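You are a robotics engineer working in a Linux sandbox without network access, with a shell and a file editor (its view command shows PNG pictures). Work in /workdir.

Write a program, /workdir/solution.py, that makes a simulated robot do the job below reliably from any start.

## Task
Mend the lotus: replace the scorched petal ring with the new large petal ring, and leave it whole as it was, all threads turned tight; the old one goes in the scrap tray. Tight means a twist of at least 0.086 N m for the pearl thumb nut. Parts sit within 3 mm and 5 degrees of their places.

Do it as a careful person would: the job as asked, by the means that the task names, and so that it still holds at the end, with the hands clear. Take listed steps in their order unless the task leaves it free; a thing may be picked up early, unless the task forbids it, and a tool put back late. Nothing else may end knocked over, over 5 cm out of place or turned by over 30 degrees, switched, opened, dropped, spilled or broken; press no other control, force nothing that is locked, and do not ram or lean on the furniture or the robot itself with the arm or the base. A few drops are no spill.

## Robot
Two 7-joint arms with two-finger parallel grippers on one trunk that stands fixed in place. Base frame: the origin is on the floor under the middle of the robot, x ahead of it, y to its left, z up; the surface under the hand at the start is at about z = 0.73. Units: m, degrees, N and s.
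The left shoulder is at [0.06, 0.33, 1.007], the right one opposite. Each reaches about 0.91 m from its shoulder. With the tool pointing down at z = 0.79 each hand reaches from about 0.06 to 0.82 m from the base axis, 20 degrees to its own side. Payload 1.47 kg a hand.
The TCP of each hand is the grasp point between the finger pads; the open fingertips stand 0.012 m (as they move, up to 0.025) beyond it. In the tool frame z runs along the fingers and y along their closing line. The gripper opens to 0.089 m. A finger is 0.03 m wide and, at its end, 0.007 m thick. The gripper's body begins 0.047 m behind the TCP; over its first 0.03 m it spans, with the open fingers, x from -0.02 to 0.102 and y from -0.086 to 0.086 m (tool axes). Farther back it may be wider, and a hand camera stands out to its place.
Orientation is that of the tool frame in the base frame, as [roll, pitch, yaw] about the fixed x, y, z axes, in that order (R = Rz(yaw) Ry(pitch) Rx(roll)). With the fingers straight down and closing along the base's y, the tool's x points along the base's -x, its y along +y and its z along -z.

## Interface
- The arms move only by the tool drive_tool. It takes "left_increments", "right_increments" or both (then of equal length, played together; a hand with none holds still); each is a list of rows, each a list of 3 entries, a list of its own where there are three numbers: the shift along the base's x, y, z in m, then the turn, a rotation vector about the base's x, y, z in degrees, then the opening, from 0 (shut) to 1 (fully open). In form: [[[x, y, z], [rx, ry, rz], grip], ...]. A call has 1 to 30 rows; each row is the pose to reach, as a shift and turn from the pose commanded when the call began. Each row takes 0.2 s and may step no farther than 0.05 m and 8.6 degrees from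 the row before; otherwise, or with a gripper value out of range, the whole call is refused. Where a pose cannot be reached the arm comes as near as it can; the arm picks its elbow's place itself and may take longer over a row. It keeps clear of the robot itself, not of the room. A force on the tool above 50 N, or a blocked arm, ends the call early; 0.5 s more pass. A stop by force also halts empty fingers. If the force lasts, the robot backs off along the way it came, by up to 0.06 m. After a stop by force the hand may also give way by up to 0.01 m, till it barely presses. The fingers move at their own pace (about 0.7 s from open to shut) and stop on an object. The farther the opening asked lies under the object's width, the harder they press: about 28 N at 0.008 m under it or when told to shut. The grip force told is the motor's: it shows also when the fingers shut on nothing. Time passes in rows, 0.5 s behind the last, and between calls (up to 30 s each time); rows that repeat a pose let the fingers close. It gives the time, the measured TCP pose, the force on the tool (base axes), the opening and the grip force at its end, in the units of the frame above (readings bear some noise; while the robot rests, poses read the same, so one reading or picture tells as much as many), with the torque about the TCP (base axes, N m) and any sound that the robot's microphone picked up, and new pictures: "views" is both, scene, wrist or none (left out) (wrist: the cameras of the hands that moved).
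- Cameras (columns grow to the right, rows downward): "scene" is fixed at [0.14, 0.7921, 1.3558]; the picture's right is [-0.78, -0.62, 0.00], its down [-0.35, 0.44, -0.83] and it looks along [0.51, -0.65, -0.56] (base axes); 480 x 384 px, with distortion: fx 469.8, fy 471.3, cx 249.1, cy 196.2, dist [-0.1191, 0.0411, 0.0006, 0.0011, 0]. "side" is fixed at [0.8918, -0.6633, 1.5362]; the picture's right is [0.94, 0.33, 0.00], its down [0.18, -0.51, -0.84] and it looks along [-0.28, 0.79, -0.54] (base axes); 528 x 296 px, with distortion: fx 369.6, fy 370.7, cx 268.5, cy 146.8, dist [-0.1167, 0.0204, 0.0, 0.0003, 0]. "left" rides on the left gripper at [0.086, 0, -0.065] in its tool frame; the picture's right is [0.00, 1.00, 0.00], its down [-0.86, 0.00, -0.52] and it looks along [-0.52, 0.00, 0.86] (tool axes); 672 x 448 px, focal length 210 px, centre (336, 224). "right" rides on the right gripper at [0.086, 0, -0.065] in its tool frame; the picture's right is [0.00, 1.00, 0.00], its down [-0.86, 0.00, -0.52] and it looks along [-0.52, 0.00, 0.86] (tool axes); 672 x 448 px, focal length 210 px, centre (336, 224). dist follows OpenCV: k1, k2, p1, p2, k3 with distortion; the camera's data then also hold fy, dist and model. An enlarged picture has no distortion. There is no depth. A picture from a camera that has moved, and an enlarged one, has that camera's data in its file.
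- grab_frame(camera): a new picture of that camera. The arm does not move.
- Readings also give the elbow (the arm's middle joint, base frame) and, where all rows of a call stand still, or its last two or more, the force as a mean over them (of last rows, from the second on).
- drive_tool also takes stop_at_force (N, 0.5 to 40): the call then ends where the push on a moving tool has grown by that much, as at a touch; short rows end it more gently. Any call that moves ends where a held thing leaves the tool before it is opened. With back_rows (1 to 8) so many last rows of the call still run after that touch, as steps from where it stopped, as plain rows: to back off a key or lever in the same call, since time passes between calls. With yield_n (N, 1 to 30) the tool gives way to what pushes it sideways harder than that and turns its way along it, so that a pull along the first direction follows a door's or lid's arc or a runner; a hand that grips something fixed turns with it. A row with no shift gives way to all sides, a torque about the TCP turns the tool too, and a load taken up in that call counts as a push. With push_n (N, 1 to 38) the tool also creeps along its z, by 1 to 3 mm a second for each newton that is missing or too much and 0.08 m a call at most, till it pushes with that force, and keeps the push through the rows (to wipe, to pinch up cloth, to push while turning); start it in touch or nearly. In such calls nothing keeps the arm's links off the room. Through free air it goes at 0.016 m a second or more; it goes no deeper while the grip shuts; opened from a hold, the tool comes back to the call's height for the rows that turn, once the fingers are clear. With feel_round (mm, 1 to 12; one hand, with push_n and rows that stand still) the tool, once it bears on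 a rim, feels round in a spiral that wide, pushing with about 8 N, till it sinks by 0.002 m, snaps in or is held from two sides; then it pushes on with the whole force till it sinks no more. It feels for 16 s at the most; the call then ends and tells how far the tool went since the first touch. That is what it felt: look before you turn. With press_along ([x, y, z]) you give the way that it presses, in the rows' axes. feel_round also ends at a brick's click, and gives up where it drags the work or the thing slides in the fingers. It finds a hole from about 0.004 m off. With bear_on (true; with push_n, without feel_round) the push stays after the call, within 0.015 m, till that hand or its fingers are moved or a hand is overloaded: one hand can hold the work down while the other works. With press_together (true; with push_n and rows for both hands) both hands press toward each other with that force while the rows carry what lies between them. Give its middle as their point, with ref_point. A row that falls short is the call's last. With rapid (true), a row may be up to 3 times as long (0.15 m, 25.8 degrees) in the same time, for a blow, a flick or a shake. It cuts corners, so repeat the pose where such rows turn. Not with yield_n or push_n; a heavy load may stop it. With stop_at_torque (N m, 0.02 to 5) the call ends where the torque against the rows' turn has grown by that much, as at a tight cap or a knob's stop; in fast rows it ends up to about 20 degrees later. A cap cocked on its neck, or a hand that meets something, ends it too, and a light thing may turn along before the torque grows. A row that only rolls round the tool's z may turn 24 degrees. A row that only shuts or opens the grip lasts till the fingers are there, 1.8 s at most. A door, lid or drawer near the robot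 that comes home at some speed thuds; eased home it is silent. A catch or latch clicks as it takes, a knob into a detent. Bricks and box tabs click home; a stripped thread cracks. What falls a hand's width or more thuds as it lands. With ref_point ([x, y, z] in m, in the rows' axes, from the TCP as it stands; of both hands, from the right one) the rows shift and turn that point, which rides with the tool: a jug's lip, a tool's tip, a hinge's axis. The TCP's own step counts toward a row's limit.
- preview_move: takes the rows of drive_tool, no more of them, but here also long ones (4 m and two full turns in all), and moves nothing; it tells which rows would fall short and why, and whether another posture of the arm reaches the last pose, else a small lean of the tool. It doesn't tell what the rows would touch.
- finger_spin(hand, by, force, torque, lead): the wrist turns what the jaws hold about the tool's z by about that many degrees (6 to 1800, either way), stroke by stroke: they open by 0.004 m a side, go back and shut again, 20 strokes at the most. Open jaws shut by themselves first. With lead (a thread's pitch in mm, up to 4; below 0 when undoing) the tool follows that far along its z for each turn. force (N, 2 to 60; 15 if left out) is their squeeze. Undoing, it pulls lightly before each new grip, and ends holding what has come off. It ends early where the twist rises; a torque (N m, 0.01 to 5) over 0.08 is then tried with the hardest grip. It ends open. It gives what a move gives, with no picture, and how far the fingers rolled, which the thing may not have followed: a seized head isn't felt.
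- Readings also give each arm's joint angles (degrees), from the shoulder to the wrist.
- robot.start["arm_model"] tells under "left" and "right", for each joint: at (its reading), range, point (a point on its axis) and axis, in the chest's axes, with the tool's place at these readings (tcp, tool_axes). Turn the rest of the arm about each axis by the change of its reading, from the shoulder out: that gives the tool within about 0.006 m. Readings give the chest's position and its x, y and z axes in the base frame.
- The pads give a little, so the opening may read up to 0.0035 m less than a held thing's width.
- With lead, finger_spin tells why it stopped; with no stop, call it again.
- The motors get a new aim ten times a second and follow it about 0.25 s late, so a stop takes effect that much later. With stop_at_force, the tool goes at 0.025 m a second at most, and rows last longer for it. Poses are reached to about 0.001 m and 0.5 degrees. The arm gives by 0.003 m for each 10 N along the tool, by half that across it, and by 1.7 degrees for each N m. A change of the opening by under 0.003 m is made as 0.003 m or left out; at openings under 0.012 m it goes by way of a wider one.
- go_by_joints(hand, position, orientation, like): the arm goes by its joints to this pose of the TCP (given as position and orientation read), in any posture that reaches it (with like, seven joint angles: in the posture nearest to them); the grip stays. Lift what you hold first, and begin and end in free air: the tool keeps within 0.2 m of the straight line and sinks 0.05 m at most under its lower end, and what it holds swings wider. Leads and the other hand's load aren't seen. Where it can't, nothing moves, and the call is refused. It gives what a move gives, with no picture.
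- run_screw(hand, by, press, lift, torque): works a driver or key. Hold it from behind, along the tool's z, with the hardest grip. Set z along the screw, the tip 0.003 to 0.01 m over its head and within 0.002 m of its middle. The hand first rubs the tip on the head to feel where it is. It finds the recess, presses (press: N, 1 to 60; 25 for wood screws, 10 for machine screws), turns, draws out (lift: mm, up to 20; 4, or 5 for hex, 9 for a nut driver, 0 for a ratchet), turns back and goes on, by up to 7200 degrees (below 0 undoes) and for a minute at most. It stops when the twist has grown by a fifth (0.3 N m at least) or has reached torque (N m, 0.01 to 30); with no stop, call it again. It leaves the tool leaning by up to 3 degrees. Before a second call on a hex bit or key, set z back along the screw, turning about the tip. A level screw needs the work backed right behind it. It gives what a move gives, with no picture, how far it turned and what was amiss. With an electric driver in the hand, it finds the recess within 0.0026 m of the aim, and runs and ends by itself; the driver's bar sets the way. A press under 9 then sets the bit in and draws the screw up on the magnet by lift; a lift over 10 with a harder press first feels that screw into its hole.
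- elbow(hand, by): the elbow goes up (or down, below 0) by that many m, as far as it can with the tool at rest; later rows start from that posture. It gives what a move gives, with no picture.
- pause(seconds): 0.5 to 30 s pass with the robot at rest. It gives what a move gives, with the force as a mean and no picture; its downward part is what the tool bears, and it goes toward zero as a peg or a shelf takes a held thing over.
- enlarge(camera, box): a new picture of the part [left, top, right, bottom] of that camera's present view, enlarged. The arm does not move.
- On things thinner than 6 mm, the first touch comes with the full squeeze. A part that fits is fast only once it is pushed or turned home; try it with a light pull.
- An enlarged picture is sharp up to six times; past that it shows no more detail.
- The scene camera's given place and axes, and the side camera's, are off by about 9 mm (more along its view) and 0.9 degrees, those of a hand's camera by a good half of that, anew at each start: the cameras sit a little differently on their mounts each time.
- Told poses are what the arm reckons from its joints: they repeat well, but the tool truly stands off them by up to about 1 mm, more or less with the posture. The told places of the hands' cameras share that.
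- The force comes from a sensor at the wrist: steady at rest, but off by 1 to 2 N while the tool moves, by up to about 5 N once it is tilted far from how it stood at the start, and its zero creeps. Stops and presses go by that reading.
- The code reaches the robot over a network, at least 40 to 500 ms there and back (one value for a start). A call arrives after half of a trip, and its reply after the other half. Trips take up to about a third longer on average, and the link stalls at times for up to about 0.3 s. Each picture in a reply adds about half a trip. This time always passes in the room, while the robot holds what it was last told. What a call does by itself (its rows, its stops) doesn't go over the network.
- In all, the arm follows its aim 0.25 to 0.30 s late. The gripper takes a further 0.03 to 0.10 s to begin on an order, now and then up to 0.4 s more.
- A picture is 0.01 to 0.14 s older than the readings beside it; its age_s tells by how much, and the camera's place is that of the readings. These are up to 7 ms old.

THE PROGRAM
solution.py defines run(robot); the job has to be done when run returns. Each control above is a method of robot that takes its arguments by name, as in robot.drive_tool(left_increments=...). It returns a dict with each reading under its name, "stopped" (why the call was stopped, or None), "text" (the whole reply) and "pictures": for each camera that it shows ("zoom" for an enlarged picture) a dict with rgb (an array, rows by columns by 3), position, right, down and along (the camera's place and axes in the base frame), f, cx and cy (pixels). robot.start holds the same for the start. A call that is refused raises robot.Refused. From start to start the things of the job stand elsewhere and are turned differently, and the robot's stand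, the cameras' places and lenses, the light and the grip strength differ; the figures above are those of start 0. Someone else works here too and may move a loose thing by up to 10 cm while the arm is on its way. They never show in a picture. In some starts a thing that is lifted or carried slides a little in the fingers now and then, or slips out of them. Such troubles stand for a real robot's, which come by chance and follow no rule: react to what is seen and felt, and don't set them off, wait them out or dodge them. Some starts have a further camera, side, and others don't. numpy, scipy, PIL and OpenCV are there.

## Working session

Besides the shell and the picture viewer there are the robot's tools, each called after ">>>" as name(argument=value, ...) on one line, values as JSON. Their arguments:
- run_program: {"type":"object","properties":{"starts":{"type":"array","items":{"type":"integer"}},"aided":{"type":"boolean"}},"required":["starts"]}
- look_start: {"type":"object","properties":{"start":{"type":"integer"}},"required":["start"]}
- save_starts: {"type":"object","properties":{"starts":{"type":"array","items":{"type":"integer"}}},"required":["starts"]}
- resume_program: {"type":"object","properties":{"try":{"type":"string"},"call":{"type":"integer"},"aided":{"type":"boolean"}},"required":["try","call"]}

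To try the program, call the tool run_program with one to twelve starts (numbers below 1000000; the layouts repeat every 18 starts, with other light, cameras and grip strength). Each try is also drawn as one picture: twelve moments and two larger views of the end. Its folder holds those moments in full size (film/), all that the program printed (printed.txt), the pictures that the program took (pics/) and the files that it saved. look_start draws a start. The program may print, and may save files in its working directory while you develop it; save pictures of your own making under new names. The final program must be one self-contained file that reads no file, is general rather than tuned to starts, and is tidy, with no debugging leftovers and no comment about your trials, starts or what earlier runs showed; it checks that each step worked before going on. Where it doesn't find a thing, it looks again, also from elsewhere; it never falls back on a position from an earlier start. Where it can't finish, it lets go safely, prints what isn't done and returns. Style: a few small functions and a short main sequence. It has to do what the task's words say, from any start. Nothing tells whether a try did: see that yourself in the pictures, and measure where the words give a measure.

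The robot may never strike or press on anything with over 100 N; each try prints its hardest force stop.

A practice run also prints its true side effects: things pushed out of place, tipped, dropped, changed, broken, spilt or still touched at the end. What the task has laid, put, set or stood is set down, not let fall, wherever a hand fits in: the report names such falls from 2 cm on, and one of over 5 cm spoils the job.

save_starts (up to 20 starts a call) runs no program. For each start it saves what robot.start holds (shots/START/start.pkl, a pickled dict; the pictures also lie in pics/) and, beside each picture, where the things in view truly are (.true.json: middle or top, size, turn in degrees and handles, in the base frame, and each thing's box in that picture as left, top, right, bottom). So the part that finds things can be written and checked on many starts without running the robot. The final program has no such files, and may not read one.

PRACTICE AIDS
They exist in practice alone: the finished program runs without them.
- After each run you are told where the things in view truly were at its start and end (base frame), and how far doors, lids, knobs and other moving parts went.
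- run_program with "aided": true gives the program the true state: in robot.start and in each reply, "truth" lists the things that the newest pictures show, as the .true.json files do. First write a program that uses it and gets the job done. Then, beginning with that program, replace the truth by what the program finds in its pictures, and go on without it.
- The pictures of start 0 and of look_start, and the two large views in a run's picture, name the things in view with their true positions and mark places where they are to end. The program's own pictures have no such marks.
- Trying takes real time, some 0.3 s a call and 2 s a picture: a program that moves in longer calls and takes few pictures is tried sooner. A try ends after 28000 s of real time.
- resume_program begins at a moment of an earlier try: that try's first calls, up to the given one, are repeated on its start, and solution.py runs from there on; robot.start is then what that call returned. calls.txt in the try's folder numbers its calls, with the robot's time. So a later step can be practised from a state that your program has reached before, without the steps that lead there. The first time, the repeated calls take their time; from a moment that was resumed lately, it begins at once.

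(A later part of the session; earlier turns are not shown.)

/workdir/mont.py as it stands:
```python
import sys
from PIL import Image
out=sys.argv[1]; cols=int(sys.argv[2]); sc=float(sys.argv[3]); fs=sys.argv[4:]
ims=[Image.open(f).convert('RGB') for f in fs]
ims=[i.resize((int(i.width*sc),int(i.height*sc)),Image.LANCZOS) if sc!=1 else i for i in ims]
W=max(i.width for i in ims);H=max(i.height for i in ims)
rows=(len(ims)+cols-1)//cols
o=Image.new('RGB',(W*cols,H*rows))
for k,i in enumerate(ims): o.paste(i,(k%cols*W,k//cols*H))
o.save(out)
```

```bash
cd /workdir; ls runs; cat runs/005*/printed.txt
```

```text
002_start0
003_start0
004_start0
005_start1
005_start3
t=6.0 [0.4199, 0.2148, 0.9095] [178.2, -1.5, 110.7] [-0.3, -0.4, 0.2] [0.04, -0.05, 0.0] 0.089 0.0 j=[116.1, -86.2, -65.8, 134.1, -71.7, 105.9, -176.2] stop=None ['the left forearm leant on something, up to 32 N', 'hardest press of base, trunk or arm so far: 69 N', 'stops so far: 1']
t=8.1 [0.4187, 0.2144, 0.9096] [178.2, -1.5, 110.7] [0.1, -0.6, 0.0] [0.08, 0.01, -0.01] 0.0499 0.0 j=[116.1, -86.2, -65.8, 134.3, -71.6, 105.9, -176.0] stop=None ['the left forearm leant on something, up to 8 N', 'hardest press of base, trunk or arm so far: 69 N', 'stops so far: 1']
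t=10.2 [0.4189, 0.2152, 0.9098] [178.2, -1.5, 110.7] [-0.2, -0.4, -0.2] [0.05, -0.02, -0.01] 0.0198 0.0 j=[115.9, -86.2, -65.8, 134.3, -71.6, 105.9, -176.1] stop=None ['the left forearm leant on something, up to 7 N', 'hardest press of base, trunk or arm so far: 69 N', 'stops so far: 1']
    exact 2 [-78.1  35.1  15.3] 4.98
t=19.8 [0.6199, 0.1151, 0.8831] [179.5, -0.1, 126.1] [0.1, -0.3, 0.1] [0.04, 0.02, 0.0] 0.04 0.0 j=[153.5, -90.2, -71.3, 85.7, -92.2, 108.9, -175.2] stop=None ['hardest press of base, trunk or arm so far: 69 N', 'stops so far: 2']
grip t=22.1 [0.6199, 0.1152, 0.8831] [179.4, -0.1, 126.1] [0.2, -0.1, 0.0] [0.01, 0.03, 0.0] 0.008 0.1 j=[153.4, -90.2, -71.3, 85.7, -92.2, 108.8, -175.2] stop=None ['hardest press of base, trunk or arm so far: 69 N', 'stops so far: 2']
    t=24.1 [0.6199, 0.1152, 0.8831] [179.4, -0.1, 126.1] [0.2, -0.2, 0.2] [0.02, 0.03, -0.01] 0.0282 0.1 j=[153.4, -90.2, -71.3, 85.7, -92.2, 108.8, -175.2] stop=None ['hardest press of base, trunk or arm so far: 69 N', 'stops so far: 2']
grip t=25.6 [0.6199, 0.1152, 0.8831] [179.4, -0.1, 126.1] [0.0, -0.1, 0.4] [0.01, 0.0, 0.0] 0.008 0.1 j=[153.4, -90.2, -71.3, 85.7, -92.2, 108.8, -175.2] stop=None ['hardest press of base, trunk or arm so far: 69 N', 'stops so far: 2']
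    t=28.1 [0.6199, 0.1152, 0.8831] [179.4, -0.1, 126.1] [-0.1, -0.1, -0.1] [0.01, -0.02, 0.0] 0.0282 0.1 j=[153.4, -90.2, -71.3, 85.7, -92.2, 108.8, -175.2] stop=None ['hardest press of base, trunk or arm so far: 69 N', 'stops so far: 2']
grip t=29.6 [0.6199, 0.1152, 0.8831] [179.4, -0.1, 126.1] [-0.1, -0.1, 0.4] [0.02, -0.01, 0.0] 0.008 0.1 j=[153.4, -90.2, -71.3, 85.7, -92.2, 108.8, -175.2] stop=None ['hardest press of base, trunk or arm so far: 69 N', 'stops so far: 2']
    exact 2 [-74.6  32.2  14.4] 0.0
grip t=37.3 [0.6235, 0.1123, 0.8822] [179.4, -0.1, 126.1] [-0.1, -0.5, 0.0] [0.07, -0.01, -0.01] 0.0083 0.1 j=[153.6, -88.0, -73.7, 84.5, -90.1, 106.5, -175.5] stop=None ['hardest press of base, trunk or arm so far: 69 N', 'stops so far: 2']
  tw t=38.8 [0.6235, 0.1122, 0.8822] [179.4, -0.1, 127.1] [-0.1, -0.3, -0.2] [0.04, -0.01, -0.01] 0.0083 0.0 j=[153.6, -87.9, -73.8, 84.5, -90.0, 106.5, -174.6] stop=None ['hardest press of base, trunk or arm so far: 69 N', 'stops so far: 2']
  tw t=40.3 [0.6234, 0.1122, 0.8822] [179.4, -0.1, 128.1] [-0.2, -0.6, -0.1] [0.09, -0.03, 0.0] 0.0083 0.1 j=[153.6, -87.9, -73.8, 84.5, -90.0, 106.5, -173.5] stop=None ['hardest press of base, trunk or arm so far: 69 N', 'stops so far: 2']
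  tw t=41.8 [0.6235, 0.1122, 0.8821] [179.5, -0.1, 129.1] [0.0, -0.6, 0.1] [0.09, -0.01, 0.0] 0.0083 0.1 j=[153.6, -87.9, -73.9, 84.5, -89.9, 106.4, -172.6] stop=None ['hardest press of base, trunk or arm so far: 69 N', 'stops so far: 2']
  tw t=43.3 [0.6236, 0.1123, 0.8822] [179.5, -0.1, 130.1] [-0.2, -0.2, -0.1] [0.03, -0.04, 0.0] 0.0083 0.1 j=[153.6, -87.8, -73.9, 84.4, -89.9, 106.4, -171.6] stop=None ['hardest press of base, trunk or arm so far: 69 N', 'stops so far: 2']
  tw t=44.8 [0.6236, 0.1123, 0.8822] [179.5, -0.1, 131.1] [-0.1, -0.2, 0.1] [0.03, -0.01, -0.01] 0.0083 0.0 j=[153.6, -87.8, -74.0, 84.4, -89.8, 106.4, -170.6] stop=None ['hardest press of base, trunk or arm so far: 69 N', 'stops so far: 2']
  tw t=46.3 [0.6236, 0.1122, 0.8822] [179.5, -0.1, 132.1] [0.0, -0.2, 0.0] [0.02, 0.0, 0.0] 0.0083 0.0 j=[153.6, -87.7, -74.0, 84.4, -89.8, 106.3, -169.6] stop=None ['hardest press of base, trunk or arm so far: 69 N', 'stops so far: 2']
turn t=49.4 [0.6235, 0.1129, 0.8824] [179.2, -0.3, 36.4] [-0.3, -0.2, 0.0] [0.02, -0.04, 0.0] 0.0083 0.0 j=[152.4, -87.1, -74.8, 85.4, -88.6, 104.6, 94.8] stop=None ['hardest press of base, trunk or arm so far: 69 N', 'stops so far: 2']
back t=53.8 [0.6238, 0.1125, 0.8826] [179.3, -0.3, 132.2] [-0.1, 0.0, -0.3] [-0.01, -0.01, -0.01] 0.0083 0.0 j=[153.8, -87.8, -73.8, 84.3, -90.1, 106.7, -169.6] stop=None ['hardest press of base, trunk or arm so far: 69 N', 'stops so far: 2']
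turn t=56.9 [0.6234, 0.1129, 0.8832] [179.2, -0.2, 36.6] [0.0, 0.0, 0.1] [-0.01, -0.02, -0.01] 0.0083 0.0 j=[152.5, -87.4, -74.4, 85.4, -88.9, 105.0, 95.0] stop=None ['hardest press of base, trunk or arm so far: 69 N', 'stops so far: 2']
back t=61.3 [0.6237, 0.1127, 0.8835] [179.2, -0.3, 132.4] [-0.1, -0.4, -0.1] [0.05, 0.0, 0.0] 0.007 0.0 j=[153.8, -87.7, -73.8, 84.2, -90.0, 106.8, -169.3] stop=None ['hardest press of base, trunk or arm so far: 69 N', 'stops so far: 2']
turn t=64.4 [0.6232, 0.1127, 0.884] [179.2, -0.2, 36.5] [-0.2, -0.1, 0.1] [0.0, -0.02, 0.0] 0.007 0.1 j=[152.6, -87.3, -74.4, 85.3, -88.7, 105.0, 94.8] stop=None ['hardest press of base, trunk or arm so far: 69 N', 'stops so far: 2']
back t=68.8 [0.6233, 0.1127, 0.8843] [179.3, -0.3, 132.2] [-0.2, -0.1, -0.1] [0.01, -0.03, 0.0] 0.0083 0.0 j=[153.8, -87.7, -73.7, 84.3, -90.0, 106.9, -169.5] stop=None ['hardest press of base, trunk or arm so far: 69 N', 'stops so far: 2']
turn t=71.9 [0.6233, 0.1126, 0.8848] [179.2, -0.2, 36.3] [-0.4, -0.3, 0.2] [0.04, -0.04, -0.01] 0.0083 0.1 j=[152.7, -87.7, -73.9, 85.3, -89.2, 105.4, 94.7] stop=None ['hardest press of base, trunk or arm so far: 69 N', 'stops so far: 2']
back t=76.3 [0.6234, 0.1123, 0.8848] [179.3, -0.3, 132.4] [-0.2, -0.1, 0.0] [0.01, -0.03, -0.01] 0.009 0.0 j=[153.8, -87.6, -73.7, 84.2, -89.9, 106.9, -169.3] stop=None ['hardest press of base, trunk or arm so far: 69 N', 'stops so far: 2']
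turn t=79.4 [0.6234, 0.1126, 0.8851] [179.2, -0.2, 36.4] [-0.1, -0.5, 0.2] [0.06, -0.02, 0.0] 0.009 0.0 j=[152.6, -87.2, -74.4, 85.2, -88.7, 105.1, 94.8] stop=None ['hardest press of base, trunk or arm so far: 69 N', 'stops so far: 2']
back t=83.8 [0.6237, 0.1122, 0.8854] [179.3, -0.3, 132.3] [-0.6, -0.5, 0.3] [0.07, -0.08, 0.0] 0.0077 0.0 j=[153.9, -87.5, -73.7, 84.1, -89.8, 106.9, -169.4] stop=None ['hardest press of base, trunk or arm so far: 69 N', 'stops so far: 2']
turn t=86.9 [0.6238, 0.1132, 0.8855] [179.2, -0.2, 36.7] [-0.2, -0.1, 0.2] [0.0, -0.03, -0.01] 0.0077 0.1 j=[152.7, -87.7, -73.8, 85.2, -89.3, 105.6, 95.0] stop=None ['hardest press of base, trunk or arm so far: 69 N', 'stops so far: 2']
back t=91.3 [0.6234, 0.1126, 0.8858] [179.2, -0.3, 132.4] [-0.2, -0.3, 0.2] [0.04, -0.02, -0.01] 0.0077 0.1 j=[153.9, -87.5, -73.6, 84.1, -89.9, 107.0, -169.3] stop=None ['hardest press of base, trunk or arm so far: 69 N', 'stops so far: 2']
turn t=94.4 [0.6238, 0.1126, 0.8863] [179.2, -0.2, 36.5] [-0.1, 0.2, 0.2] [-0.04, -0.02, -0.01] 0.0077 0.0 j=[152.9, -87.6, -73.8, 84.9, -89.2, 105.6, 94.8] stop=None ['hardest press of base, trunk or arm so far: 69 N', 'stops so far: 2']
 pull t=96.1 [0.624, 0.1125, 0.8872] [179.2, -0.2, 36.3] [-0.4, -0.1, 0.1] [0.02, -0.06, -0.01] 0.0077 0.1 j=[153.0, -87.4, -73.7, 84.8, -89.1, 105.7, 94.5] stop=None ['hardest press of base, trunk or arm so far: 69 N', 'stops so far: 2']
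back t=101.4 [0.6235, 0.1126, 0.886] [179.3, -0.3, 132.3] [-0.2, -0.3, 0.1] [0.03, -0.03, -0.01] 0.007 0.1 j=[154.0, -87.6, -73.5, 84.1, -90.0, 107.1, -169.4] stop=None ['hardest press of base, trunk or arm so far: 69 N', 'stops so far: 2']
turn t=104.7 [0.6239, 0.1133, 0.8867] [179.2, -0.2, 36.4] [-0.2, -0.6, 0.2] [0.09, -0.04, 0.0] 0.007 0.1 j=[152.7, -87.0, -74.3, 85.0, -88.5, 105.1, 94.7] stop=None ['hardest press of base, trunk or arm so far: 69 N', 'stops so far: 2']
 pull t=106.3 [0.6237, 0.1132, 0.8881] [179.2, -0.2, 36.3] [-0.2, -0.6, -0.1] [0.08, -0.04, -0.01] 0.007 0.1 j=[152.7, -86.9, -74.2, 84.9, -88.5, 105.2, 94.5] stop=None ['hardest press of base, trunk or arm so far: 69 N', 'stops so far: 2']
lift t=109.1 [0.6971, 0.0798, 0.8842] [-179.8, 0.0, 112.6] [-2.9, 1.5, 4.3] [0.03, 0.02, -0.02] 0.008 0.5 j=[172.9, -83.1, -78.0, 51.6, -91.8, 103.7, 157.7] stop=None ['hardest press of base, trunk or arm so far: 69 N', 'stops so far: 2']
    pearl thumb nut [0.698, 0.08, 0.851] -90.0 0 [0.84, 0.862]
    exact 2 [0.3 0.2 0.3] 0.0
put t=120.6 [0.4005, 0.1396, 0.7546] [-180.0, 0.0, 112.5] [-0.2, -0.5, -0.3] [0.09, -0.03, -0.01] 0.007 0.0 j=[144.0, -24.5, -119.7, 142.9, -43.1, 31.8, 172.9] stop=stopped in row 9 (left hand): the force on the tool changed by as much ['hardest press of base, trunk or arm so far: 69 N', 'stops so far: 2']
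    pearl thumb nut [0.698, 0.08, 0.851] -90.0 0 [0.84, 0.862]
    exact 2 [ 0.  -0.4 -0.9] 0.42
pod t=134.3 [0.698, 0.0796, 0.8569] [-179.9, -0.2, 112.6] [-0.3, -0.2, 0.1] [0.03, -0.04, -0.01] 0.0314 0.1 j=[173.1, -69.3, -111.5, 54.9, -60.7, 85.8, 155.4] stop=None ['hardest press of base, trunk or arm so far: 69 N', 'stops so far: 2']
grip t=136.1 [0.6975, 0.0798, 0.8568] [-179.7, 0.0, 112.1] [-3.0, -1.0, 0.0] [0.08, -0.05, -0.01] 0.0198 28.2 j=[172.6, -69.2, -111.3, 55.4, -60.6, 85.6, 155.1] stop=None ['hardest press of base, trunk or arm so far: 69 N', 'stops so far: 2']
    jade seed pod [0.698, 0.08, 0.831] -90.0 0 [0.822, 0.84]
lift t=138.2 [0.6995, 0.0808, 0.8901] [179.7, 0.0, 113.0] [-0.3, -0.7, -0.6] [0.09, -0.04, 0.0] 0.0115 0.1 j=[174.1, -67.1, -110.8, 52.2, -59.8, 88.7, 154.7] stop=stopped in row 4 (left hand): the held thing left the tool; the comman ['hardest press of base, trunk or arm so far: 69 N', 'stops so far: 2']
    jade seed pod [0.698, 0.08, 0.831] -90.0 0 [0.822, 0.84]
    exact 2 [-0.3  0.2  0.3] 0.1
put t=147.4 [0.4705, 0.1397, 0.7628] [-179.9, 0.0, 112.4] [-0.7, -0.3, -0.3] [0.05, -0.08, 0.0] 0.0115 0.1 j=[140.3, -41.5, -115.0, 128.3, -55.3, 46.8, 175.4] stop=None ['hardest press of base, trunk or arm so far: 69 N', 'stops so far: 2']
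    jade seed pod [0.698, 0.08, 0.831] -90.0 0 [0.822, 0.84]
    exact 2 [ 0.5  0.5 -1.2] 0.5
crown t=158.7 [0.6985, 0.0805, 0.8482] [179.7, -0.1, 112.5] [-0.3, -0.2, 0.3] [0.03, -0.05, -0.01] 0.0403 0.1 j=[172.5, -69.5, -112.1, 56.3, -61.0, 84.3, 155.8] stop=None ['hardest press of base, trunk or arm so far: 69 N', 'stops so far: 2']
grip t=160.8 [0.6973, 0.0798, 0.8482] [179.9, -0.2, 112.4] [-3.3, -0.4, 0.2] [0.06, -0.03, -0.01] 0.0291 27.9 j=[172.5, -69.5, -112.1, 56.4, -60.9, 84.5, 155.8] stop=None ['hardest press of base, trunk or arm so far: 69 N', 'stops so far: 2']
    gilt stamen crown [0.698, 0.08, 0.822] -67.0 0 [0.813, 0.831]
lift t=162.9 [0.6993, 0.0802, 0.8826] [-179.9, 0.1, 112.5] [-0.4, -0.5, 0.2] [0.07, -0.04, 0.0] 0.0211 0.0 j=[174.1, -67.6, -111.2, 52.4, -59.6, 88.2, 154.2] stop=stopped in row 5 (left hand): the held thing left the tool; the comman ['hardest press of base, trunk or arm so far: 69 N', 'stops so far: 2']
    gilt stamen crown [0.698, 0.08, 0.822] -67.0 0 [0.813, 0.831]
    exact 2 [ 0.4 -0.  -0. ] 0.1
put t=172.3 [0.3992, 0.2098, 0.7635] [179.6, 0.0, 112.5] [-0.3, -0.5, 0.3] [0.08, -0.03, 0.0] 0.0211 0.0 j=[123.0, -18.9, -109.2, 149.8, -39.3, 29.3, 160.7] stop=None ['hardest press of base, trunk or arm so far: 69 N', 'stops so far: 2']
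    gilt stamen crown [0.698, 0.08, 0.822] -67.0 0 [0.813, 0.831]
    exact 2 [ 0.3 -0.5 -0.1] 0.64
small t=185.8 [0.6983, 0.0795, 0.8398] [-179.8, 0.2, 112.6] [-0.6, -0.5, 0.0] [0.07, -0.08, -0.01] 0.0483 0.2 j=[172.6, -69.2, -114.3, 57.0, -59.0, 82.5, 155.6] stop=None ['hardest press of base, trunk or arm so far: 69 N', 'stops so far: 2']
grip t=187.9 [0.6975, 0.0794, 0.8397] [-179.7, 0.3, 112.6] [-2.2, -2.3, 0.4] [0.01, -0.08, 0.0] 0.0352 27.6 j=[172.5, -69.2, -114.2, 57.2, -58.9, 82.4, 155.6] stop=None ['hardest press of base, trunk or arm so far: 69 N', 'stops so far: 2']
    small petal ring [0.698, 0.08, 0.813] -90.0 0 [0.804, 0.823]
lift t=190.1 [0.6996, 0.0805, 0.8907] [179.8, 0.0, 112.7] [-0.7, -0.3, 0.2] [0.04, -0.09, -0.02] 0.0282 0.2 j=[174.8, -66.1, -113.2, 51.8, -57.4, 88.0, 153.8] stop=stopped in row 5 (left hand): the held thing left the tool; the comman ['hardest press of base, trunk or arm so far: 69 N', 'stops so far: 2']
    small petal ring [0.698, 0.08, 0.813] -90.0 0 [0.804, 0.823]
    exact 2 [-0.5 -0.6 -0.6] 0.57
put t=199.2 [0.4694, 0.2108, 0.7634] [179.9, -0.1, 112.6] [-0.4, -0.3, 0.1] [0.04, -0.06, -0.02] 0.0282 0.1 j=[121.0, -53.1, -103.9, 132.3, -68.0, 57.0, 174.6] stop=None ['hardest press of base, trunk or arm so far: 69 N', 'stops so far: 2']
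    small petal ring [0.698, 0.08, 0.813] -90.0 0 [0.804, 0.823]
    exact 2 [-0.9  0.2  0.5] 0.54
silver t=211.9 [0.6971, 0.0802, 0.8306] [-180.0, 0.5, 135.1] [-0.6, -0.5, 0.0] [0.08, -0.08, -0.01] 0.057 0.0 j=[175.2, -63.4, -127.3, 59.9, -47.2, 75.4, 175.6] stop=None ['hardest press of base, trunk or arm so far: 69 N', 'stops so far: 2']
grip t=213.6 [0.6967, 0.0798, 0.8307] [-179.8, 0.5, 135.0] [-1.5, -2.6, -0.2] [0.02, -0.04, -0.01] 0.0448 27.1 j=[175.1, -63.5, -127.1, 60.0, -47.1, 75.4, 175.4] stop=None ['hardest press of base, trunk or arm so far: 69 N', 'stops so far: 2']
    silver petal ring [0.698, 0.08, 0.804] -67.0 0 [0.795, 0.814]
lift t=215.6 [0.6982, 0.0813, 0.8645] [-180.0, 0.2, 135.1] [-0.4, -0.4, -0.3] [0.06, -0.06, -0.01] 0.0371 0.0 j=[175.2, -63.2, -123.0, 56.3, -49.2, 81.0, 175.2] stop=stopped in row 4 (left hand): the held thing left the tool; the comman ['hardest press of base, trunk or arm so far: 69 N', 'stops so far: 2']
    silver petal ring [0.698, 0.08, 0.804] -67.0 0 [0.795, 0.814]
    exact 2 [ 0.4  0.3 -0.5] 0.32
put t=226.4 [0.3999, 0.2803, 0.7618] [179.9, 0.1, 135.0] [-0.7, -0.2, 0.4] [0.01, -0.1, -0.01] 0.0368 0.0 j=[82.7, 10.0, -70.0, 154.4, 23.6, 23.8, 126.4] stop=None ['hardest press of base, trunk or arm so far: 69 N', 'stops so far: 2']
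    silver petal ring [0.698, 0.08, 0.804] -67.0 0 [0.795, 0.814]
    exact 2 [ 0.  -0.1 -0.1] 0.24
scorched t=237.7 [0.698, 0.0799, 0.8163] [-179.9, -0.1, 112.3] [-0.5, -0.3, 0.0] [0.05, -0.07, -0.01] 0.0659 0.1 j=[42.2, 60.3, -39.8, 59.9, 36.0, 70.9, 118.5] stop=None ['hardest press of base, trunk or arm so far: 69 N', 'stops so far: 2']
grip t=239.4 [0.6975, 0.0803, 0.8164] [-179.7, 0.4, 112.3] [-0.7, -0.4, -0.1] [0.06, -0.09, -0.02] 0.0544 27.2 j=[42.2, 59.9, -39.6, 60.8, 36.3, 70.4, 118.2] stop=None ['hardest press of base, trunk or arm so far: 69 N', 'stops so far: 2']
    scorched petal ring [0.698, 0.08, 0.795] -90.0 0 [0.786, 0.805]
lift t=241.9 [0.6985, 0.0799, 0.8624] [-180.0, -0.1, 112.6] [-0.3, -0.4, 0.5] [0.04, -0.05, -0.01] 0.0464 0.0 j=[42.4, 58.3, -42.9, 56.6, 36.4, 76.6, 119.3] stop=stopped in row 5 (left hand): the held thing left the tool; the comman ['hardest press of base, trunk or arm so far: 69 N', 'stops so far: 2']
    scorched petal ring [0.698, 0.08, 0.795] -90.0 0 [0.786, 0.805]
< truncated lines 89-96 >
...3, -89.7, -72.6, 81.0, -92.2, 107.0, -175.2] stop=None ['hardest press of base, trunk or arm so far: 60 N', 'stops so far: 1']
grip t=23.7 [0.6443, 0.1339, 0.8772] [-179.9, 0.4, 130.7] [1.2, -1.5, 2.8] [-0.04, -0.01, 0.02] 0.0126 18.3 j=[153.2, -89.6, -72.6, 81.2, -92.3, 106.9, -175.2] stop=None ['hardest press of base, trunk or arm so far: 60 N', 'stops so far: 1']
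    t=25.9 [0.6445, 0.1345, 0.8757] [-179.9, 0.4, 130.7] [0.1, -0.1, 0.0] [0.0, 0.0, -0.01] 0.0281 0.1 j=[153.1, -89.7, -72.7, 81.3, -92.3, 106.8, -175.2] stop=None ['hardest press of base, trunk or arm so far: 60 N', 'stops so far: 1']
grip t=27.7 [0.6444, 0.1342, 0.8771] [-179.9, 0.7, 130.6] [1.0, -1.4, 2.5] [-0.07, -0.03, 0.0] 0.0126 17.9 j=[152.9, -89.7, -72.6, 81.6, -92.3, 106.6, -175.2] stop=None ['hardest press of base, trunk or arm so far: 60 N', 'stops so far: 1']
    t=30.6 [0.6445, 0.1346, 0.8758] [179.9, 0.2, 130.6] [0.1, 0.0, 0.1] [-0.01, 0.01, 0.0] 0.0281 0.1 j=[153.2, -89.5, -72.9, 81.1, -92.3, 106.8, -175.3] stop=None ['hardest press of base, trunk or arm so far: 60 N', 'stops so far: 1']
grip t=32.4 [0.6443, 0.1339, 0.8775] [179.9, 0.6, 130.5] [0.5, -1.5, 2.7] [-0.07, -0.03, -0.02] 0.0126 17.4 j=[153.0, -89.5, -72.7, 81.5, -92.3, 106.6, -175.3] stop=None ['hardest press of base, trunk or arm so far: 60 N', 'stops so far: 1']
    exact 2 [-0.4 -0.1  0.2] 0.51
grip t=41.0 [0.6479, 0.13, 0.8679] [-180.0, 0.3, 130.8] [2.2, -1.4, 0.3] [-0.05, -0.04, 0.02] 0.0189 26.3 j=[153.5, -88.6, -75.1, 80.4, -91.2, 104.6, -175.2] stop=None ['hardest press of base, trunk or arm so far: 60 N', 'stops so far: 1']
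  tw t=42.6 [0.6478, 0.1301, 0.8679] [180.0, 0.5, 131.6] [2.1, -1.8, 0.2] [-0.06, -0.01, -0.04] 0.0185 25.7 j=[153.4, -88.7, -75.1, 80.6, -91.2, 104.5, -174.4] stop=None ['hardest press of base, trunk or arm so far: 60 N', 'stops so far: 1']
  tw t=44.2 [0.6478, 0.1301, 0.8679] [180.0, 0.3, 132.8] [0.2, 0.1, 0.2] [-0.07, 0.03, -0.01] 0.0185 26.2 j=[153.5, -88.5, -75.2, 80.4, -91.1, 104.6, -173.2] stop=None ['hardest press of base, trunk or arm so far: 60 N', 'stops so far: 1']
  tw t=45.8 [0.6478, 0.1301, 0.8679] [-179.9, 0.3, 133.6] [0.5, 0.1, 0.2] [-0.05, 0.09, -0.02] 0.0185 25.9 j=[153.5, -88.5, -75.2, 80.4, -91.0, 104.5, -172.5] stop=None ['hardest press of base, trunk or arm so far: 60 N', 'stops so far: 1']
  tw t=47.4 [0.6478, 0.1301, 0.8679] [-179.9, 0.3, 134.7] [0.3, 0.1, 0.1] [-0.02, 0.08, -0.03] 0.0185 25.6 j=[153.5, -88.5, -75.2, 80.4, -91.0, 104.5, -171.4] stop=None ['hardest press of base, trunk or arm so far: 60 N', 'stops so far: 1']
  tw t=49.0 [0.6478, 0.1301, 0.8679] [-179.9, 0.3, 135.8] [0.1, 0.3, 0.1] [-0.07, 0.08, -0.01] 0.0185 25.3 j=[153.5, -88.5, -75.3, 80.4, -90.9, 104.5, -170.2] stop=None ['hardest press of base, trunk or arm so far: 60 N', 'stops so far: 1']
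  tw t=50.6 [0.6478, 0.1301, 0.8679] [-179.9, 0.3, 136.6] [0.1, 0.2, 0.0] [0.01, -0.01, -0.05] 0.0185 25.7 j=[153.5, -88.4, -75.3, 80.4, -90.9, 104.4, -169.5] stop=None ['hardest press of base, trunk or arm so far: 60 N', 'stops so far: 1']
turn t=53.8 [0.6483, 0.1302, 0.8685] [180.0, 0.0, 40.7] [1.5, -2.3, 0.1] [-0.02, -0.01, -0.02] 0.0185 25.7 j=[154.3, -89.8, -73.5, 79.8, -92.7, 106.2, 94.5] stop=None ['hardest press of base, trunk or arm so far: 60 N', 'stops so far: 1']
back t=58.4 [0.6478, 0.1304, 0.8683] [-179.8, 0.3, 136.6] [0.3, 0.4, 0.3] [-0.05, 0.05, -0.02] 0.0185 27.9 j=[153.5, -88.4, -75.3, 80.2, -90.8, 104.5, -169.5] stop=None ['hardest press of base, trunk or arm so far: 60 N', 'stops so far: 1']
turn t=61.6 [0.6482, 0.1302, 0.8691] [179.8, 0.2, 40.9] [4.0, -2.5, -0.1] [-0.03, -0.03, 0.0] 0.0185 27.8 j=[154.1, -89.7, -73.5, 79.9, -92.5, 106.0, 94.6] stop=None ['hardest press of base, trunk or arm so far: 60 N', 'stops so far: 1']
back t=66.6 [0.6474, 0.1303, 0.8687] [179.9, 0.3, 136.7] [0.5, 0.4, 0.3] [-0.04, -0.01, -0.01] 0.0189 27.9 j=[153.5, -88.3, -75.3, 80.5, -90.9, 104.5, -169.3] stop=None ['hardest press of base, trunk or arm so far: 60 N', 'stops so far: 1']
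turn t=69.8 [0.6483, 0.1301, 0.8696] [179.9, 0.0, 41.1] [4.2, -2.4, 0.2] [0.01, 0.02, 0.0] 0.0189 28.2 j=[154.2, -89.6, -73.6, 79.9, -92.5, 106.1, 94.9] stop=None ['hardest press of base, trunk or arm so far: 60 N', 'stops so far: 1']
back t=74.8 [0.6476, 0.1304, 0.8693] [-179.9, 0.3, 136.9] [-0.4, -0.5, 0.2] [-0.05, 0.01, -0.01] 0.0189 27.2 j=[153.4, -87.7, -75.9, 80.2, -90.0, 104.0, -169.2] stop=None ['hardest press of base, trunk or arm so far: 60 N', 'stops so far: 1']
turn t=78.1 [0.6484, 0.1304, 0.8701] [179.9, 0.2, 41.1] [4.4, -2.9, 0.0] [0.0, 0.03, -0.02] 0.0189 27.6 j=[154.2, -89.5, -73.6, 79.6, -92.3, 106.1, 94.7] stop=None ['hardest press of base, trunk or arm so far: 60 N', 'stops so far: 1']
back t=83.0 [0.6478, 0.1303, 0.8699] [-179.9, 0.3, 136.7] [0.1, 0.1, 0.2] [-0.01, 0.0, -0.02] 0.0189 27.5 j=[153.6, -88.2, -75.3, 80.1, -90.6, 104.5, -169.5] stop=None ['hardest press of base, trunk or arm so far: 60 N', 'stops so far: 1']
turn t=86.2 [0.6482, 0.13, 0.8706] [180.0, 0.0, 40.9] [2.0, -2.7, 0.2] [0.03, 0.01, -0.02] 0.0189 27.3 j=[154.2, -89.2, -73.9, 79.7, -92.1, 106.0, 94.6] stop=None ['hardest press of base, trunk or arm so far: 60 N', 'stops so far: 1']
back t=90.8 [0.6478, 0.1301, 0.8709] [-179.9, 0.3, 136.6] [-1.5, -0.6, 0.3] [-0.03, 0.05, 0.0] 0.0185 27.6 j=[153.5, -87.7, -75.7, 80.1, -90.1, 104.2, -169.6] stop=None ['hardest press of base, trunk or arm so far: 60 N', 'stops so far: 1']
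turn t=94.0 [0.6482, 0.1302, 0.8716] [179.8, 0.0, 40.8] [1.6, -3.0, -0.1] [-0.01, 0.0, -0.01] 0.0185 28.0 j=[154.2, -89.4, -73.5, 79.9, -92.4, 106.1, 94.5] stop=None ['hardest press of base, trunk or arm so far: 60 N', 'stops so far: 1']
back t=98.5 [0.6477, 0.1304, 0.8714] [-179.9, 0.2, 136.6] [0.6, -0.4, 0.1] [-0.03, -0.01, -0.02] 0.0185 27.9 j=[153.5, -87.8, -75.5, 80.1, -90.3, 104.4, -169.5] stop=None ['hardest press of base, trunk or arm so far: 60 N', 'stops so far: 1']
turn t=101.7 [0.6485, 0.1304, 0.8721] [179.8, 0.0, 40.9] [4.0, -2.8, 0.0] [0.0, -0.01, -0.02] 0.0185 27.6 j=[154.1, -88.9, -74.0, 79.8, -91.8, 105.8, 94.6] stop=None ['hardest press of base, trunk or arm so far: 60 N', 'stops so far: 1']
 pull t=103.5 [0.6484, 0.1304, 0.8721] [179.8, 0.0, 40.9] [4.3, -2.9, -1.6] [-0.08, -0.07, -0.03] 0.0185 27.6 j=[154.0, -88.9, -74.0, 79.9, -91.8, 105.7, 94.7] stop=None ['hardest press of base, trunk or arm so far: 60 N', 'stops so far: 1']
back t=109.5 [0.6477, 0.1304, 0.8719] [-180.0, 0.3, 136.7] [0.0, -0.5, 1.1] [-0.01, 0.0, -0.02] 0.0189 28.1 j=[153.6, -88.0, -75.1, 80.2, -90.7, 104.7, -169.4] stop=None ['hardest press of base, trunk or arm so far: 60 N', 'stops so far: 1']
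turn t=112.8 [0.6483, 0.1304, 0.8727] [179.8, 0.3, 41.1] [4.0, -3.0, 0.0] [-0.03, 0.05, -0.02] 0.0189 27.8 j=[154.1, -88.9, -74.0, 79.6, -91.6, 105.8, 94.8] stop=None ['hardest press of base, trunk or arm so far: 60 N', 'stops so far: 1']
 pull t=114.5 [0.6483, 0.1304, 0.8727] [179.8, 0.3, 41.2] [4.5, -3.4, -1.5] [-0.01, 0.0, -0.02] 0.0189 27.8 j=[154.1, -88.9, -74.0, 79.6, -91.5, 105.8, 94.8] stop=None ['hardest press of base, trunk or arm so far: 60 N', 'stops so far: 1']
back t=120.5 [0.6475, 0.1305, 0.8723] [-179.9, 0.2, 136.7] [0.0, -0.2, 0.0] [-0.03, 0.04, -0.01] 0.0189 28.0 j=[153.6, -88.0, -75.1, 80.1, -90.5, 104.7, -169.4] stop=None ['hardest press of base, trunk or arm so far: 60 N', 'stops so far: 1']
turn t=123.7 [0.6481, 0.1306, 0.8732] [179.8, -0.1, 40.8] [1.9, -0.2, -0.2] [-0.05, -0.03, 0.0] 0.0189 28.0 j=[153.9, -88.6, -74.3, 79.9, -91.5, 105.5, 94.6] stop=None ['hardest press of base, trunk or arm so far: 60 N', 'stops so far: 1']
 pull t=125.5 [0.6482, 0.1303, 0.8747] [-180.0, 0.4, 40.8] [0.0, 0.1, -0.4] [-0.02, -0.01, -0.01] 0.0189 27.6 j=[154.2, -88.4, -74.1, 79.2, -91.0, 105.8, 94.3] stop=None ['hardest press of base, trunk or arm so far: 60 N', 'stops so far: 1']
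lift t=128.1 [0.6476, 0.1305, 0.8809] [180.0, -0.2, 112.2] [0.1, 0.2, -0.3] [-0.04, 0.02, 0.0] 0.0189 27.6 j=[154.6, -88.0, -73.6, 79.0, -91.2, 106.7, 165.9] stop=None ['hardest press of base, trunk or arm so far: 60 N', 'stops so far: 1']
    pearl thumb nut [0.648, 0.13, 0.865] -155.0 0 [0.854, 0.876]
    exact 2 [-0.3  0.2 -0.7] 0.41
put t=139.4 [0.3994, 0.1405, 0.7565] [180.0, 0.0, 112.4] [0.1, 0.0, 0.1] [-0.03, 0.01, -0.02] 0.0189 27.9 j=[143.3, -24.0, -118.9, 143.3, -42.5, 31.8, 172.4] stop=stopped in row 8 (left hand): the force on the tool changed by as much ['hardest press of base, trunk or arm so far: 60 N', 'stops so far: 1']
    pearl thumb nut [0.4, 0.14, 0.741] -155.0 0 [0.73, 0.752]
    exact 2 [-0.1 -0.9 -0.1] 0.1
pod t=152.2 [0.6479, 0.1291, 0.8577] [179.8, 0.0, 112.7] [0.0, 0.0, -0.1] [-0.01, 0.02, -0.02] 0.0307 0.1 j=[162.9, -47.4, -128.7, 84.1, -38.8, 67.1, 153.1] stop=None ['hardest press of base, trunk or arm so far: 60 N', 'stops so far: 1']
grip t=153.8 [0.6481, 0.1293, 0.8578] [179.8, 0.0, 112.7] [0.0, 0.3, 0.1] [-0.06, 0.01, -0.01] 0.02 28.1 j=[162.9, -47.4, -128.7, 84.0, -38.8, 67.1, 153.0] stop=None ['hardest press of base, trunk or arm so far: 60 N', 'stops so far: 1']
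    jade seed pod [0.648, 0.13, 0.831] -90.0 0 [0.822, 0.84]
lift t=156.1 [0.6478, 0.1303, 0.889] [179.8, 0.0, 112.7] [0.1, 0.1, -0.1] [-0.02, 0.02, -0.02] 0.02 28.2 j=[162.4, -45.4, -127.0, 82.2, -37.3, 70.7, 152.1] stop=None ['hardest press of base, trunk or arm so far: 60 N', 'stops so far: 1']
    jade seed pod [0.648, 0.131, 0.862] -89.0 1 [0.853, 0.872]
    exact 2 [-0.2  0.3  0.5] 0.22
put t=165.6 [0.4702, 0.1401, 0.7657] [179.8, 0.0, 112.7] [0.3, 0.1, 0.3] [-0.02, 0.07, -0.01] 0.02 28.1 j=[150.6, -29.6, -126.9, 130.3, -40.3, 37.9, 166.3] stop=stopped in row 8 (left hand): the force on the tool changed by as much ['hardest press of base, trunk or arm so far: 60 N', 'stops so far: 1']
    jade seed pod [0.47, 0.141, 0.739] -89.0 0 [0.73, 0.748]
    exact 2 [0.3 0.2 0.4] 0.24
crown t=178.1 [0.6483, 0.1302, 0.8498] [-179.6, 0.4, 112.2] [0.2, 0.2, 0.2] [-0.03, 0.01, 0.01] 0.0411 0.1 j=[163.2, -47.6, -129.9, 84.4, -37.8, 65.9, 151.9] stop=None ['hardest press of base, trunk or arm so far: 60 N', 'stops so far: 1']
grip t=179.9 [0.6484, 0.1304, 0.8488] [-179.7, 0.4, 112.2] [0.3, 0.1, 0.2] [-0.01, 0.04, 0.0] 0.0292 28.0 j=[163.2, -47.7, -129.9, 84.4, -37.9, 65.8, 151.9] stop=None ['hardest press of base, trunk or arm so far: 60 N', 'stops so far: 1']
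    gilt stamen crown [0.648, 0.13, 0.822] -67.0 0 [0.813, 0.831]
lift t=182.4 [0.6476, 0.1299, 0.89] [179.7, 0.0, 112.7] [0.3, 0.2, 0.1] [-0.05, 0.03, 0.01] 0.0292 27.5 j=[163.0, -44.8, -128.0, 82.2, -36.3, 70.4, 151.7] stop=None ['hardest press of base, trunk or arm so far: 60 N', 'stops so far: 1']
    gilt stamen crown [0.648, 0.13, 0.863] -67.0 0 [0.854, 0.872]
    exact 1 [-0.1 -0.2  0.2] 0.14
put t=192.1 [0.3998, 0.2103, 0.7659] [-180.0, -0.1, 112.7] [0.1, 0.1, 0.7] [0.01, 0.04, -0.01] 0.0292 27.4 j=[132.1, -11.5, -116.6, 150.8, -24.1, 26.1, 149.7] stop=stopped in row 9 (left hand): the force on the tool changed by as much ['hardest press of base, trunk or arm so far: 60 N', 'stops so far: 1']
    gilt stamen crown [0.4, 0.21, 0.739] -67.0 0 [0.73, 0.748]
    exact 2 [0.3 0.3 0.4] 0.4
small t=205.9 [0.6483, 0.1303, 0.8403] [179.8, 0.1, 112.5] [0.3, -0.2, -0.2] [0.03, 0.04, -0.01] 0.0481 0.1 j=[163.3, -48.4, -130.0, 84.9, -39.3, 65.0, 153.2] stop=None ['hardest press of base, trunk or arm so far: 60 N', 'stops so far: 1']
grip t=208.0 [0.6482, 0.1302, 0.8404] [179.8, 0.0, 112.5] [0.0, 0.0, 0.0] [-0.02, 0.03, -0.02] 0.0352 27.5 j=[163.3, -48.4, -130.0, 84.9, -39.3, 65.1, 153.1] stop=None ['hardest press of base, trunk or arm so far: 60 N', 'stops so far: 1']
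    small petal ring [0.649, 0.13, 0.814] -90.0 0 [0.804, 0.823]
lift t=210.6 [0.648, 0.1301, 0.889] [179.8, 0.1, 112.5] [0.1, 0.2, 0.0] [-0.02, 0.01, -0.01] 0.0352 26.6 j=[162.6, -45.3, -127.4, 82.1, -36.9, 70.6, 151.7] stop=None ['hardest press of base, trunk or arm so far: 60 N', 'stops so far: 1']
    small petal ring [0.648, 0.13, 0.862] -90.0 0 [0.852, 0.872]
    exact 2 [ 0.8 -0.  -0. ] 0.22
put t=221.5 [0.4695, 0.21, 0.7664] [-179.6, 0.0, 112.5] [0.2, 0.1, 0.4] [0.01, 0.04, 0.0] 0.0352 27.4 j=[139.6, -25.1, -125.7, 135.8, -36.5, 34.9, 155.1] stop=stopped in row 7 (left hand): the force on the tool changed by as much ['hardest press of base, trunk or arm so far: 60 N', 'stops so far: 1']
    small petal ring [0.469, 0.21, 0.739] -90.0 0 [0.73, 0.749]
    exact 2 [-0.5 -0.7  0.3] 0.14
silver t=235.6 [0.6475, 0.1293, 0.8304] [179.7, 0.2, 135.0] [0.2, -0.1, 0.1] [-0.01, 0.01, 0.0] 0.0573 0.0 j=[165.3, -47.3, -133.7, 86.0, -37.1, 62.5, 174.8] stop=None ['hardest press of base, trunk or arm so far: 60 N', 'stops so far: 1']
grip t=237.4 [0.6477, 0.1293, 0.8305] [180.0, -0.5, 135.0] [-0.1, -0.1, 0.3] [0.02, -0.01, -0.01] 0.0448 27.1 j=[165.8, -47.8, -133.8, 84.9, -36.9, 63.7, 174.5] stop=None ['hardest press of base, trunk or arm so far: 60 N', 'stops so far: 1']
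    silver petal ring [0.648, 0.13, 0.805] -67.0 0 [0.795, 0.814]
lift t=240.2 [0.6482, 0.1306, 0.8882] [179.8, 0.2, 135.0] [0.2, 0.0, -0.3] [-0.01, 0.02, -0.01] 0.0448 26.8 j=[164.2, -43.7, -130.5, 82.6, -34.3, 69.1, 172.9] stop=None ['hardest press of base, trunk or arm so far: 60 N', 'stops so far: 1']
    silver petal ring [0.648, 0.13, 0.863] -67.0 1 [0.853, 0.872]
    exact 2 [ 0.3  0.2 -0.5] 0.32
put t=250.1 [0.3999, 0.2796, 0.7655] [-179.9, 0.2, 135.0] [-0.1, -0.3, 0.4] [0.02, 0.0, 0.01] 0.0448 26.9 j=[118.1, -6.0, -112.4, 154.9, -13.8, 23.3, 153.3] stop=stopped in row 7 (left hand): the force on the tool changed by as much ['hardest press of base, trunk or arm so far: 60 N', 'stops so far: 1']
    silver petal ring [0.4, 0.279, 0.739] -67.0 0 [0.73, 0.749]
    exact 2 [-0.4 -0.9  0. ] 0.57
scorched t=263.8 [0.6476, 0.1291, 0.8164] [-179.8, 0.1, 112.4] [0.0, -0.1, 0.1] [0.0, -0.01, -0.01] 0.0662 0.0 j=[162.8, -51.3, -129.3, 85.5, -42.2, 63.6, 154.4] stop=None ['hardest press of base, trunk or arm so far: 60 N', 'stops so far: 1']
grip t=265.6 [0.648, 0.1294, 0.8172] [-179.9, -0.1, 112.4] [-0.1, 0.2, 2.5] [0.01, 0.0, -0.02] 0.0544 26.7 j=[162.9, -51.4, -129.4, 85.2, -42.2, 63.9, 154.5] stop=None ['hardest press of base, trunk or arm so far: 60 N', 'stops so far: 1']
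    scorched petal ring [0.648, 0.13, 0.796] -90.0 0 [0.786, 0.805]
lift t=268.5 [0.6475, 0.1291, 0.8828] [-179.9, -0.1, 112.4] [-0.4, -0.4, -0.1] [0.05, -0.06, -0.01] 0.0544 27.8 j=[162.5, -46.2, -126.9, 82.1, -37.7, 70.6, 152.1] stop=None ['hardest press of base, trunk or arm so far: 60 N', 'stops so far: 1']
    scorched petal ring [0.647, 0.13, 0.861] -90.0 0 [0.851, 0.871]
    exact 2 [ 0.1 -0.7  0.1] 0.69
put t=279.3 [0.4698, 0.2798, 0.761] [-179.9, -0.1, 112.4] [-0.4, -0.2, 0.2] [0.02, -0.06, -0.01] 0.0544 27.4 j=[128.8, -24.0, -125.0, 138.6, -37.7, 33.0, 146.7] stop=stopped in row 7 (left hand): the force on the tool changed by as much ['hardest press of base, trunk or arm so far: 60 N', 'stops so far: 1']
    scorched petal ring [0.47, 0.281, 0.739] -90.0 0 [0.73, 0.749]
```

```bash
cd /workdir; python3 -c "
import pickle
for s in range(18):
    d=pickle.load(open(f'shots/{s}/start.pkl','rb'))
    print(s,d['left_position'],d['left_joint angles'],d['left_elbow'],'|',d['right_joint angles'])
"; ls runs/005_start3/film; head -c 600 runs/005_start3/printed.txt
```

```text
0 [0.4305, 0.4421, 1.1298] [-63.8, -21.6, 36.5, 106.6, 12.7, 91.0, 150.9] [0.058, 0.2539, 1.295] | [29.1, 9.1, 11.6, 86.4, -1.9, 84.6, -139.2]
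1 [0.4058, 0.2212, 1.0951] [69.8, -30.7, -38.6, 116.9, -18.6, 88.2, -144.1] [0.0509, 0.4481, 1.2801] | [52.3, -17.2, -14.0, 106.1, -4.1, 90.6, -141.2]
2 [0.4087, 0.2183, 1.0903] [36.7, -22.7, -15.0, 118.1, -5.7, 83.7, -156.6] [0.0149, 0.3801, 1.2969] | [83.8, -25.7, -48.5, 114.2, -19.1, 83.8, -139.6]
3 [0.3852, 0.2559, 1.0833] [75.8, -43.3, -41.7, 122.5, -27.2, 92.3, -138.3] [0.051, 0.506, 1.247] | [45.2, -15.7, -7.5, 114.8, -2.1, 80.7, -141.6]
4 [0.4128, 0.2783, 1.0686] [49.6, -29.2, -31.8, 123.0, -15.0, 82.6, -156.9] [0.014, 0.4269, 1.2851] | [36.6, -9.8, 3.1, 108.0, 0.5, 81.8, -140.4]
5 [0.3481, 0.1791, 1.1442] [60.1, -30.3, -21.9, 113.2, -10.9, 95.1, -140.1] [0.0239, 0.4311, 1.2851] | [72.5, -16.2, -41.2, 115.6, -10.9, 77.1, -145.1]
6 [0.386, 0.2548, 1.1153] [84.3, -45.9, -43.1, 115.9, -29.9, 99.6, -134.2] [0.0771, 0.5161, 1.2388] | [56.0, -19.5, -17.7, 117.7, -5.8, 81.1, -139.8]
7 [0.3706, 0.2772, 1.1095] [49.1, -36.0, -26.4, 121.3, -15.1, 91.7, -153.3] [-0.0101, 0.4469, 1.272] | [36.4, -8.9, 3.5, 102.7, 0.5, 86.2, -140.2]
8 [0.4027, 0.2277, 1.0505] [82.3, -40.8, -47.5, 124.5, -29.1, 86.2, -135.3] [0.0759, 0.4981, 1.2519] | [82.4, -18.7, -48.3, 112.0, -14.0, 81.0, -142.1]
9 [0.4001, 0.2338, 1.1052] [68.9, -32.7, -37.8, 116.4, -19.3, 90.5, -144.3] [0.0461, 0.4571, 1.276] | [37.7, -11.3, 1.4, 115.1, 0.2, 76.2, -141.0]
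10 [0.4105, 0.2135, 1.074] [84.5, -36.9, -47.7, 118.8, -26.5, 88.2, -135.9] [0.084, 0.4811, 1.2618] | [43.5, -13.4, -4.9, 112.6, -1.2, 80.7, -141.2]
11 [0.3871, 0.2529, 1.0944] [83.2, -46.4, -43.9, 119.7, -30.3, 96.3, -134.0] [0.0741, 0.5192, 1.2361] | [56.9, -19.3, -18.3, 119.1, -6.1, 79.3, -139.4]
12 [0.3775, 0.2681, 1.1212] [38.6, -30.9, -19.1, 118.2, -9.7, 91.5, -158.1] [-0.0141, 0.411, 1.2841] | [28.2, 5.2, 9.7, 96.3, -0.9, 78.4, -141.9]
13 [0.3968, 0.2374, 1.1109] [77.8, -37.5, -41.9, 115.4, -24.1, 94.1, -139.5] [0.0631, 0.4821, 1.263] | [41.2, -12.3, -3.0, 101.8, -0.7, 90.4, -141.8]
14 [0.3566, 0.2951, 1.094] [56.7, -43.8, -31.5, 125.8, -21.3, 93.2, -148.5] [-0.011, 0.4879, 1.2488] | [36.6, -8.9, 3.7, 108.0, 0.6, 80.9, -139.8]
15 [0.3428, 0.1891, 1.1074] [62.6, -35.0, -24.6, 121.7, -13.7, 90.7, -138.0] [0.02, 0.4551, 1.2739] | [58.7, -24.8, -20.8, 118.3, -8.6, 85.2, -139.6]
16 [0.3993, 0.234, 1.1083] [84.8, -41.0, -45.0, 115.1, -27.8, 95.7, -135.3] [0.0819, 0.497, 1.2528] | [46.6, -14.9, -8.3, 111.0, -2.1, 83.7, -141.2]
17 [0.3573, 0.2942, 1.0935] [80.0, -56.3, -40.2, 124.0, -33.3, 102.5, -133.2] [0.0551, 0.5539, 1.203] | [31.8, 9.7, 9.3, 87.9, -1.6, 82.5, -138.9]
00_0s.png
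01_18s.png
02_35s.png
03_54s.png
04_75s.png
05_99s.png
06_128s.png
07_150s.png
08_178s.png
09_214s.png
10_253s.png
11_288s.png
t=6.2 [0.4126, 0.2213, 0.9081] [178.3, -1.4, 111.7] [-0.1, 0.1, 0.3] [-0.02, -0.02, 0.0] 0.0888 0.1 j=[113.8, -86.3, -65.6, 135.9, -71.0, 105.4, -175.6] stop=None ['the left forearm leant on something, up to 29 N', 'hardest press of base, trunk or arm so far: 60 N', 'stops so far: 1']
t=8.6 [0.4121, 0.2219, 0.9078] [178.6, -1.6, 111.7] [-0.1, 0.0, 0.0] [-0.01, -0.03, 0.0] 0.05 0.1 j=[113.9, -86.3, -65.7, 135.7, -70.8, 105.5, -175.8] stop=None ['the left forearm leant on something, up to 19 N', 'hardest press of base, trunk or arm so far: 60 N', 'stops so far: 1']
t=10.8 [0.4132, 0.2221, 0.9068
```

View /workdir/runs/005_start3/film.png

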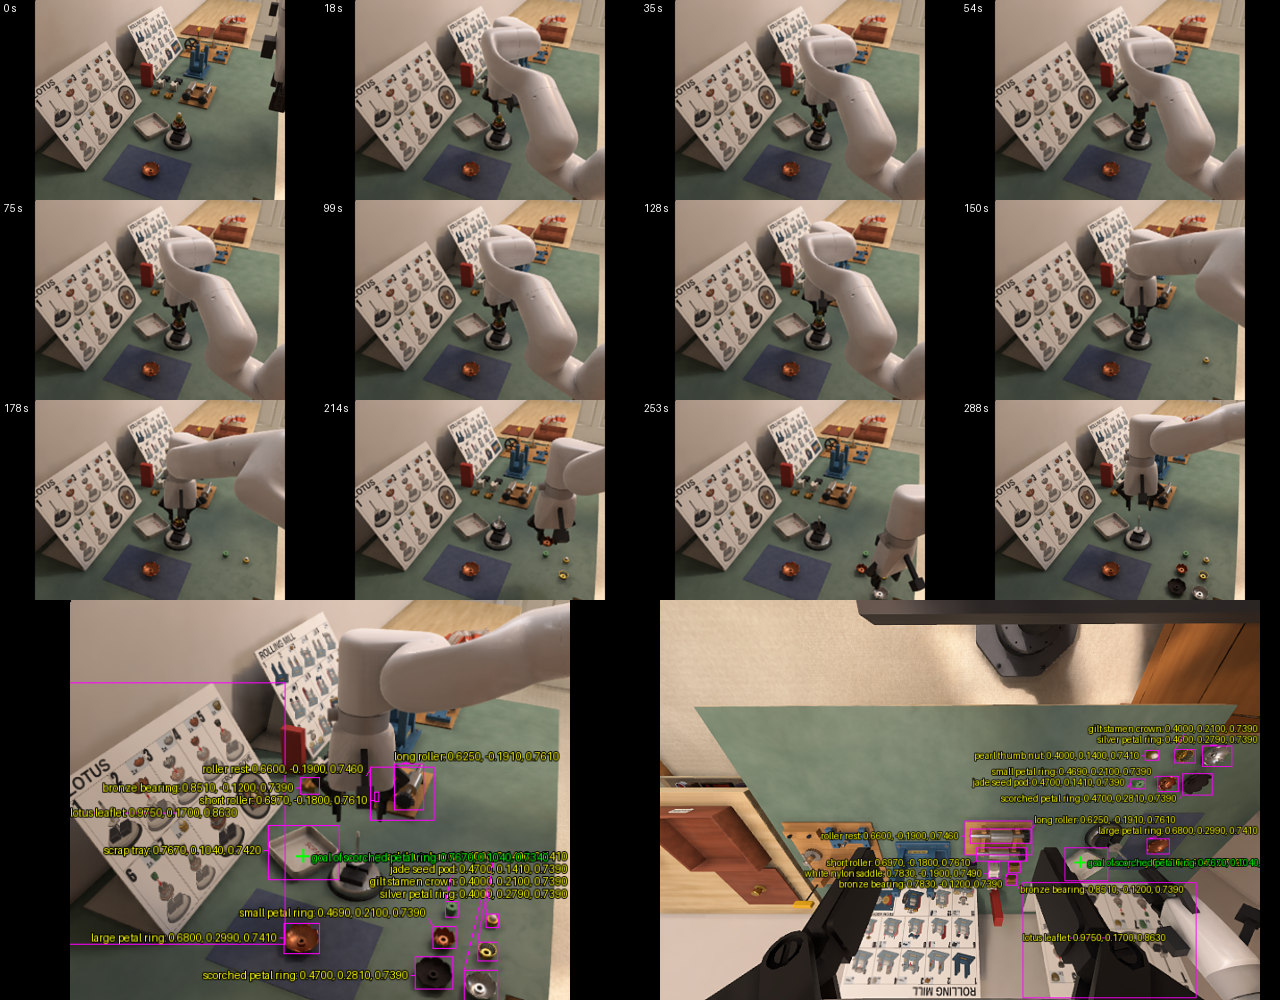

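```bash
cd /workdir/runs/005_start3; python3 ../../mont.py ../../v/a.png 3 0.9 held_nut.png held_pod.png held_crown.png held_small.png held_silver.png held_scorched.png over_nut.png over_pod.png over_crown.png over_small.png over_silver.png over_scorched.png;  python3 ../../mont.py ../../v/b.png 3 0.9 fing_88.png fing_50.png fing_20.png top0.png on_pod.png on_crown.png on_small.png on_silver.png on_scorched.png bare.png grip_pod.png grip_scorched.png
```

```text
(no output)
```

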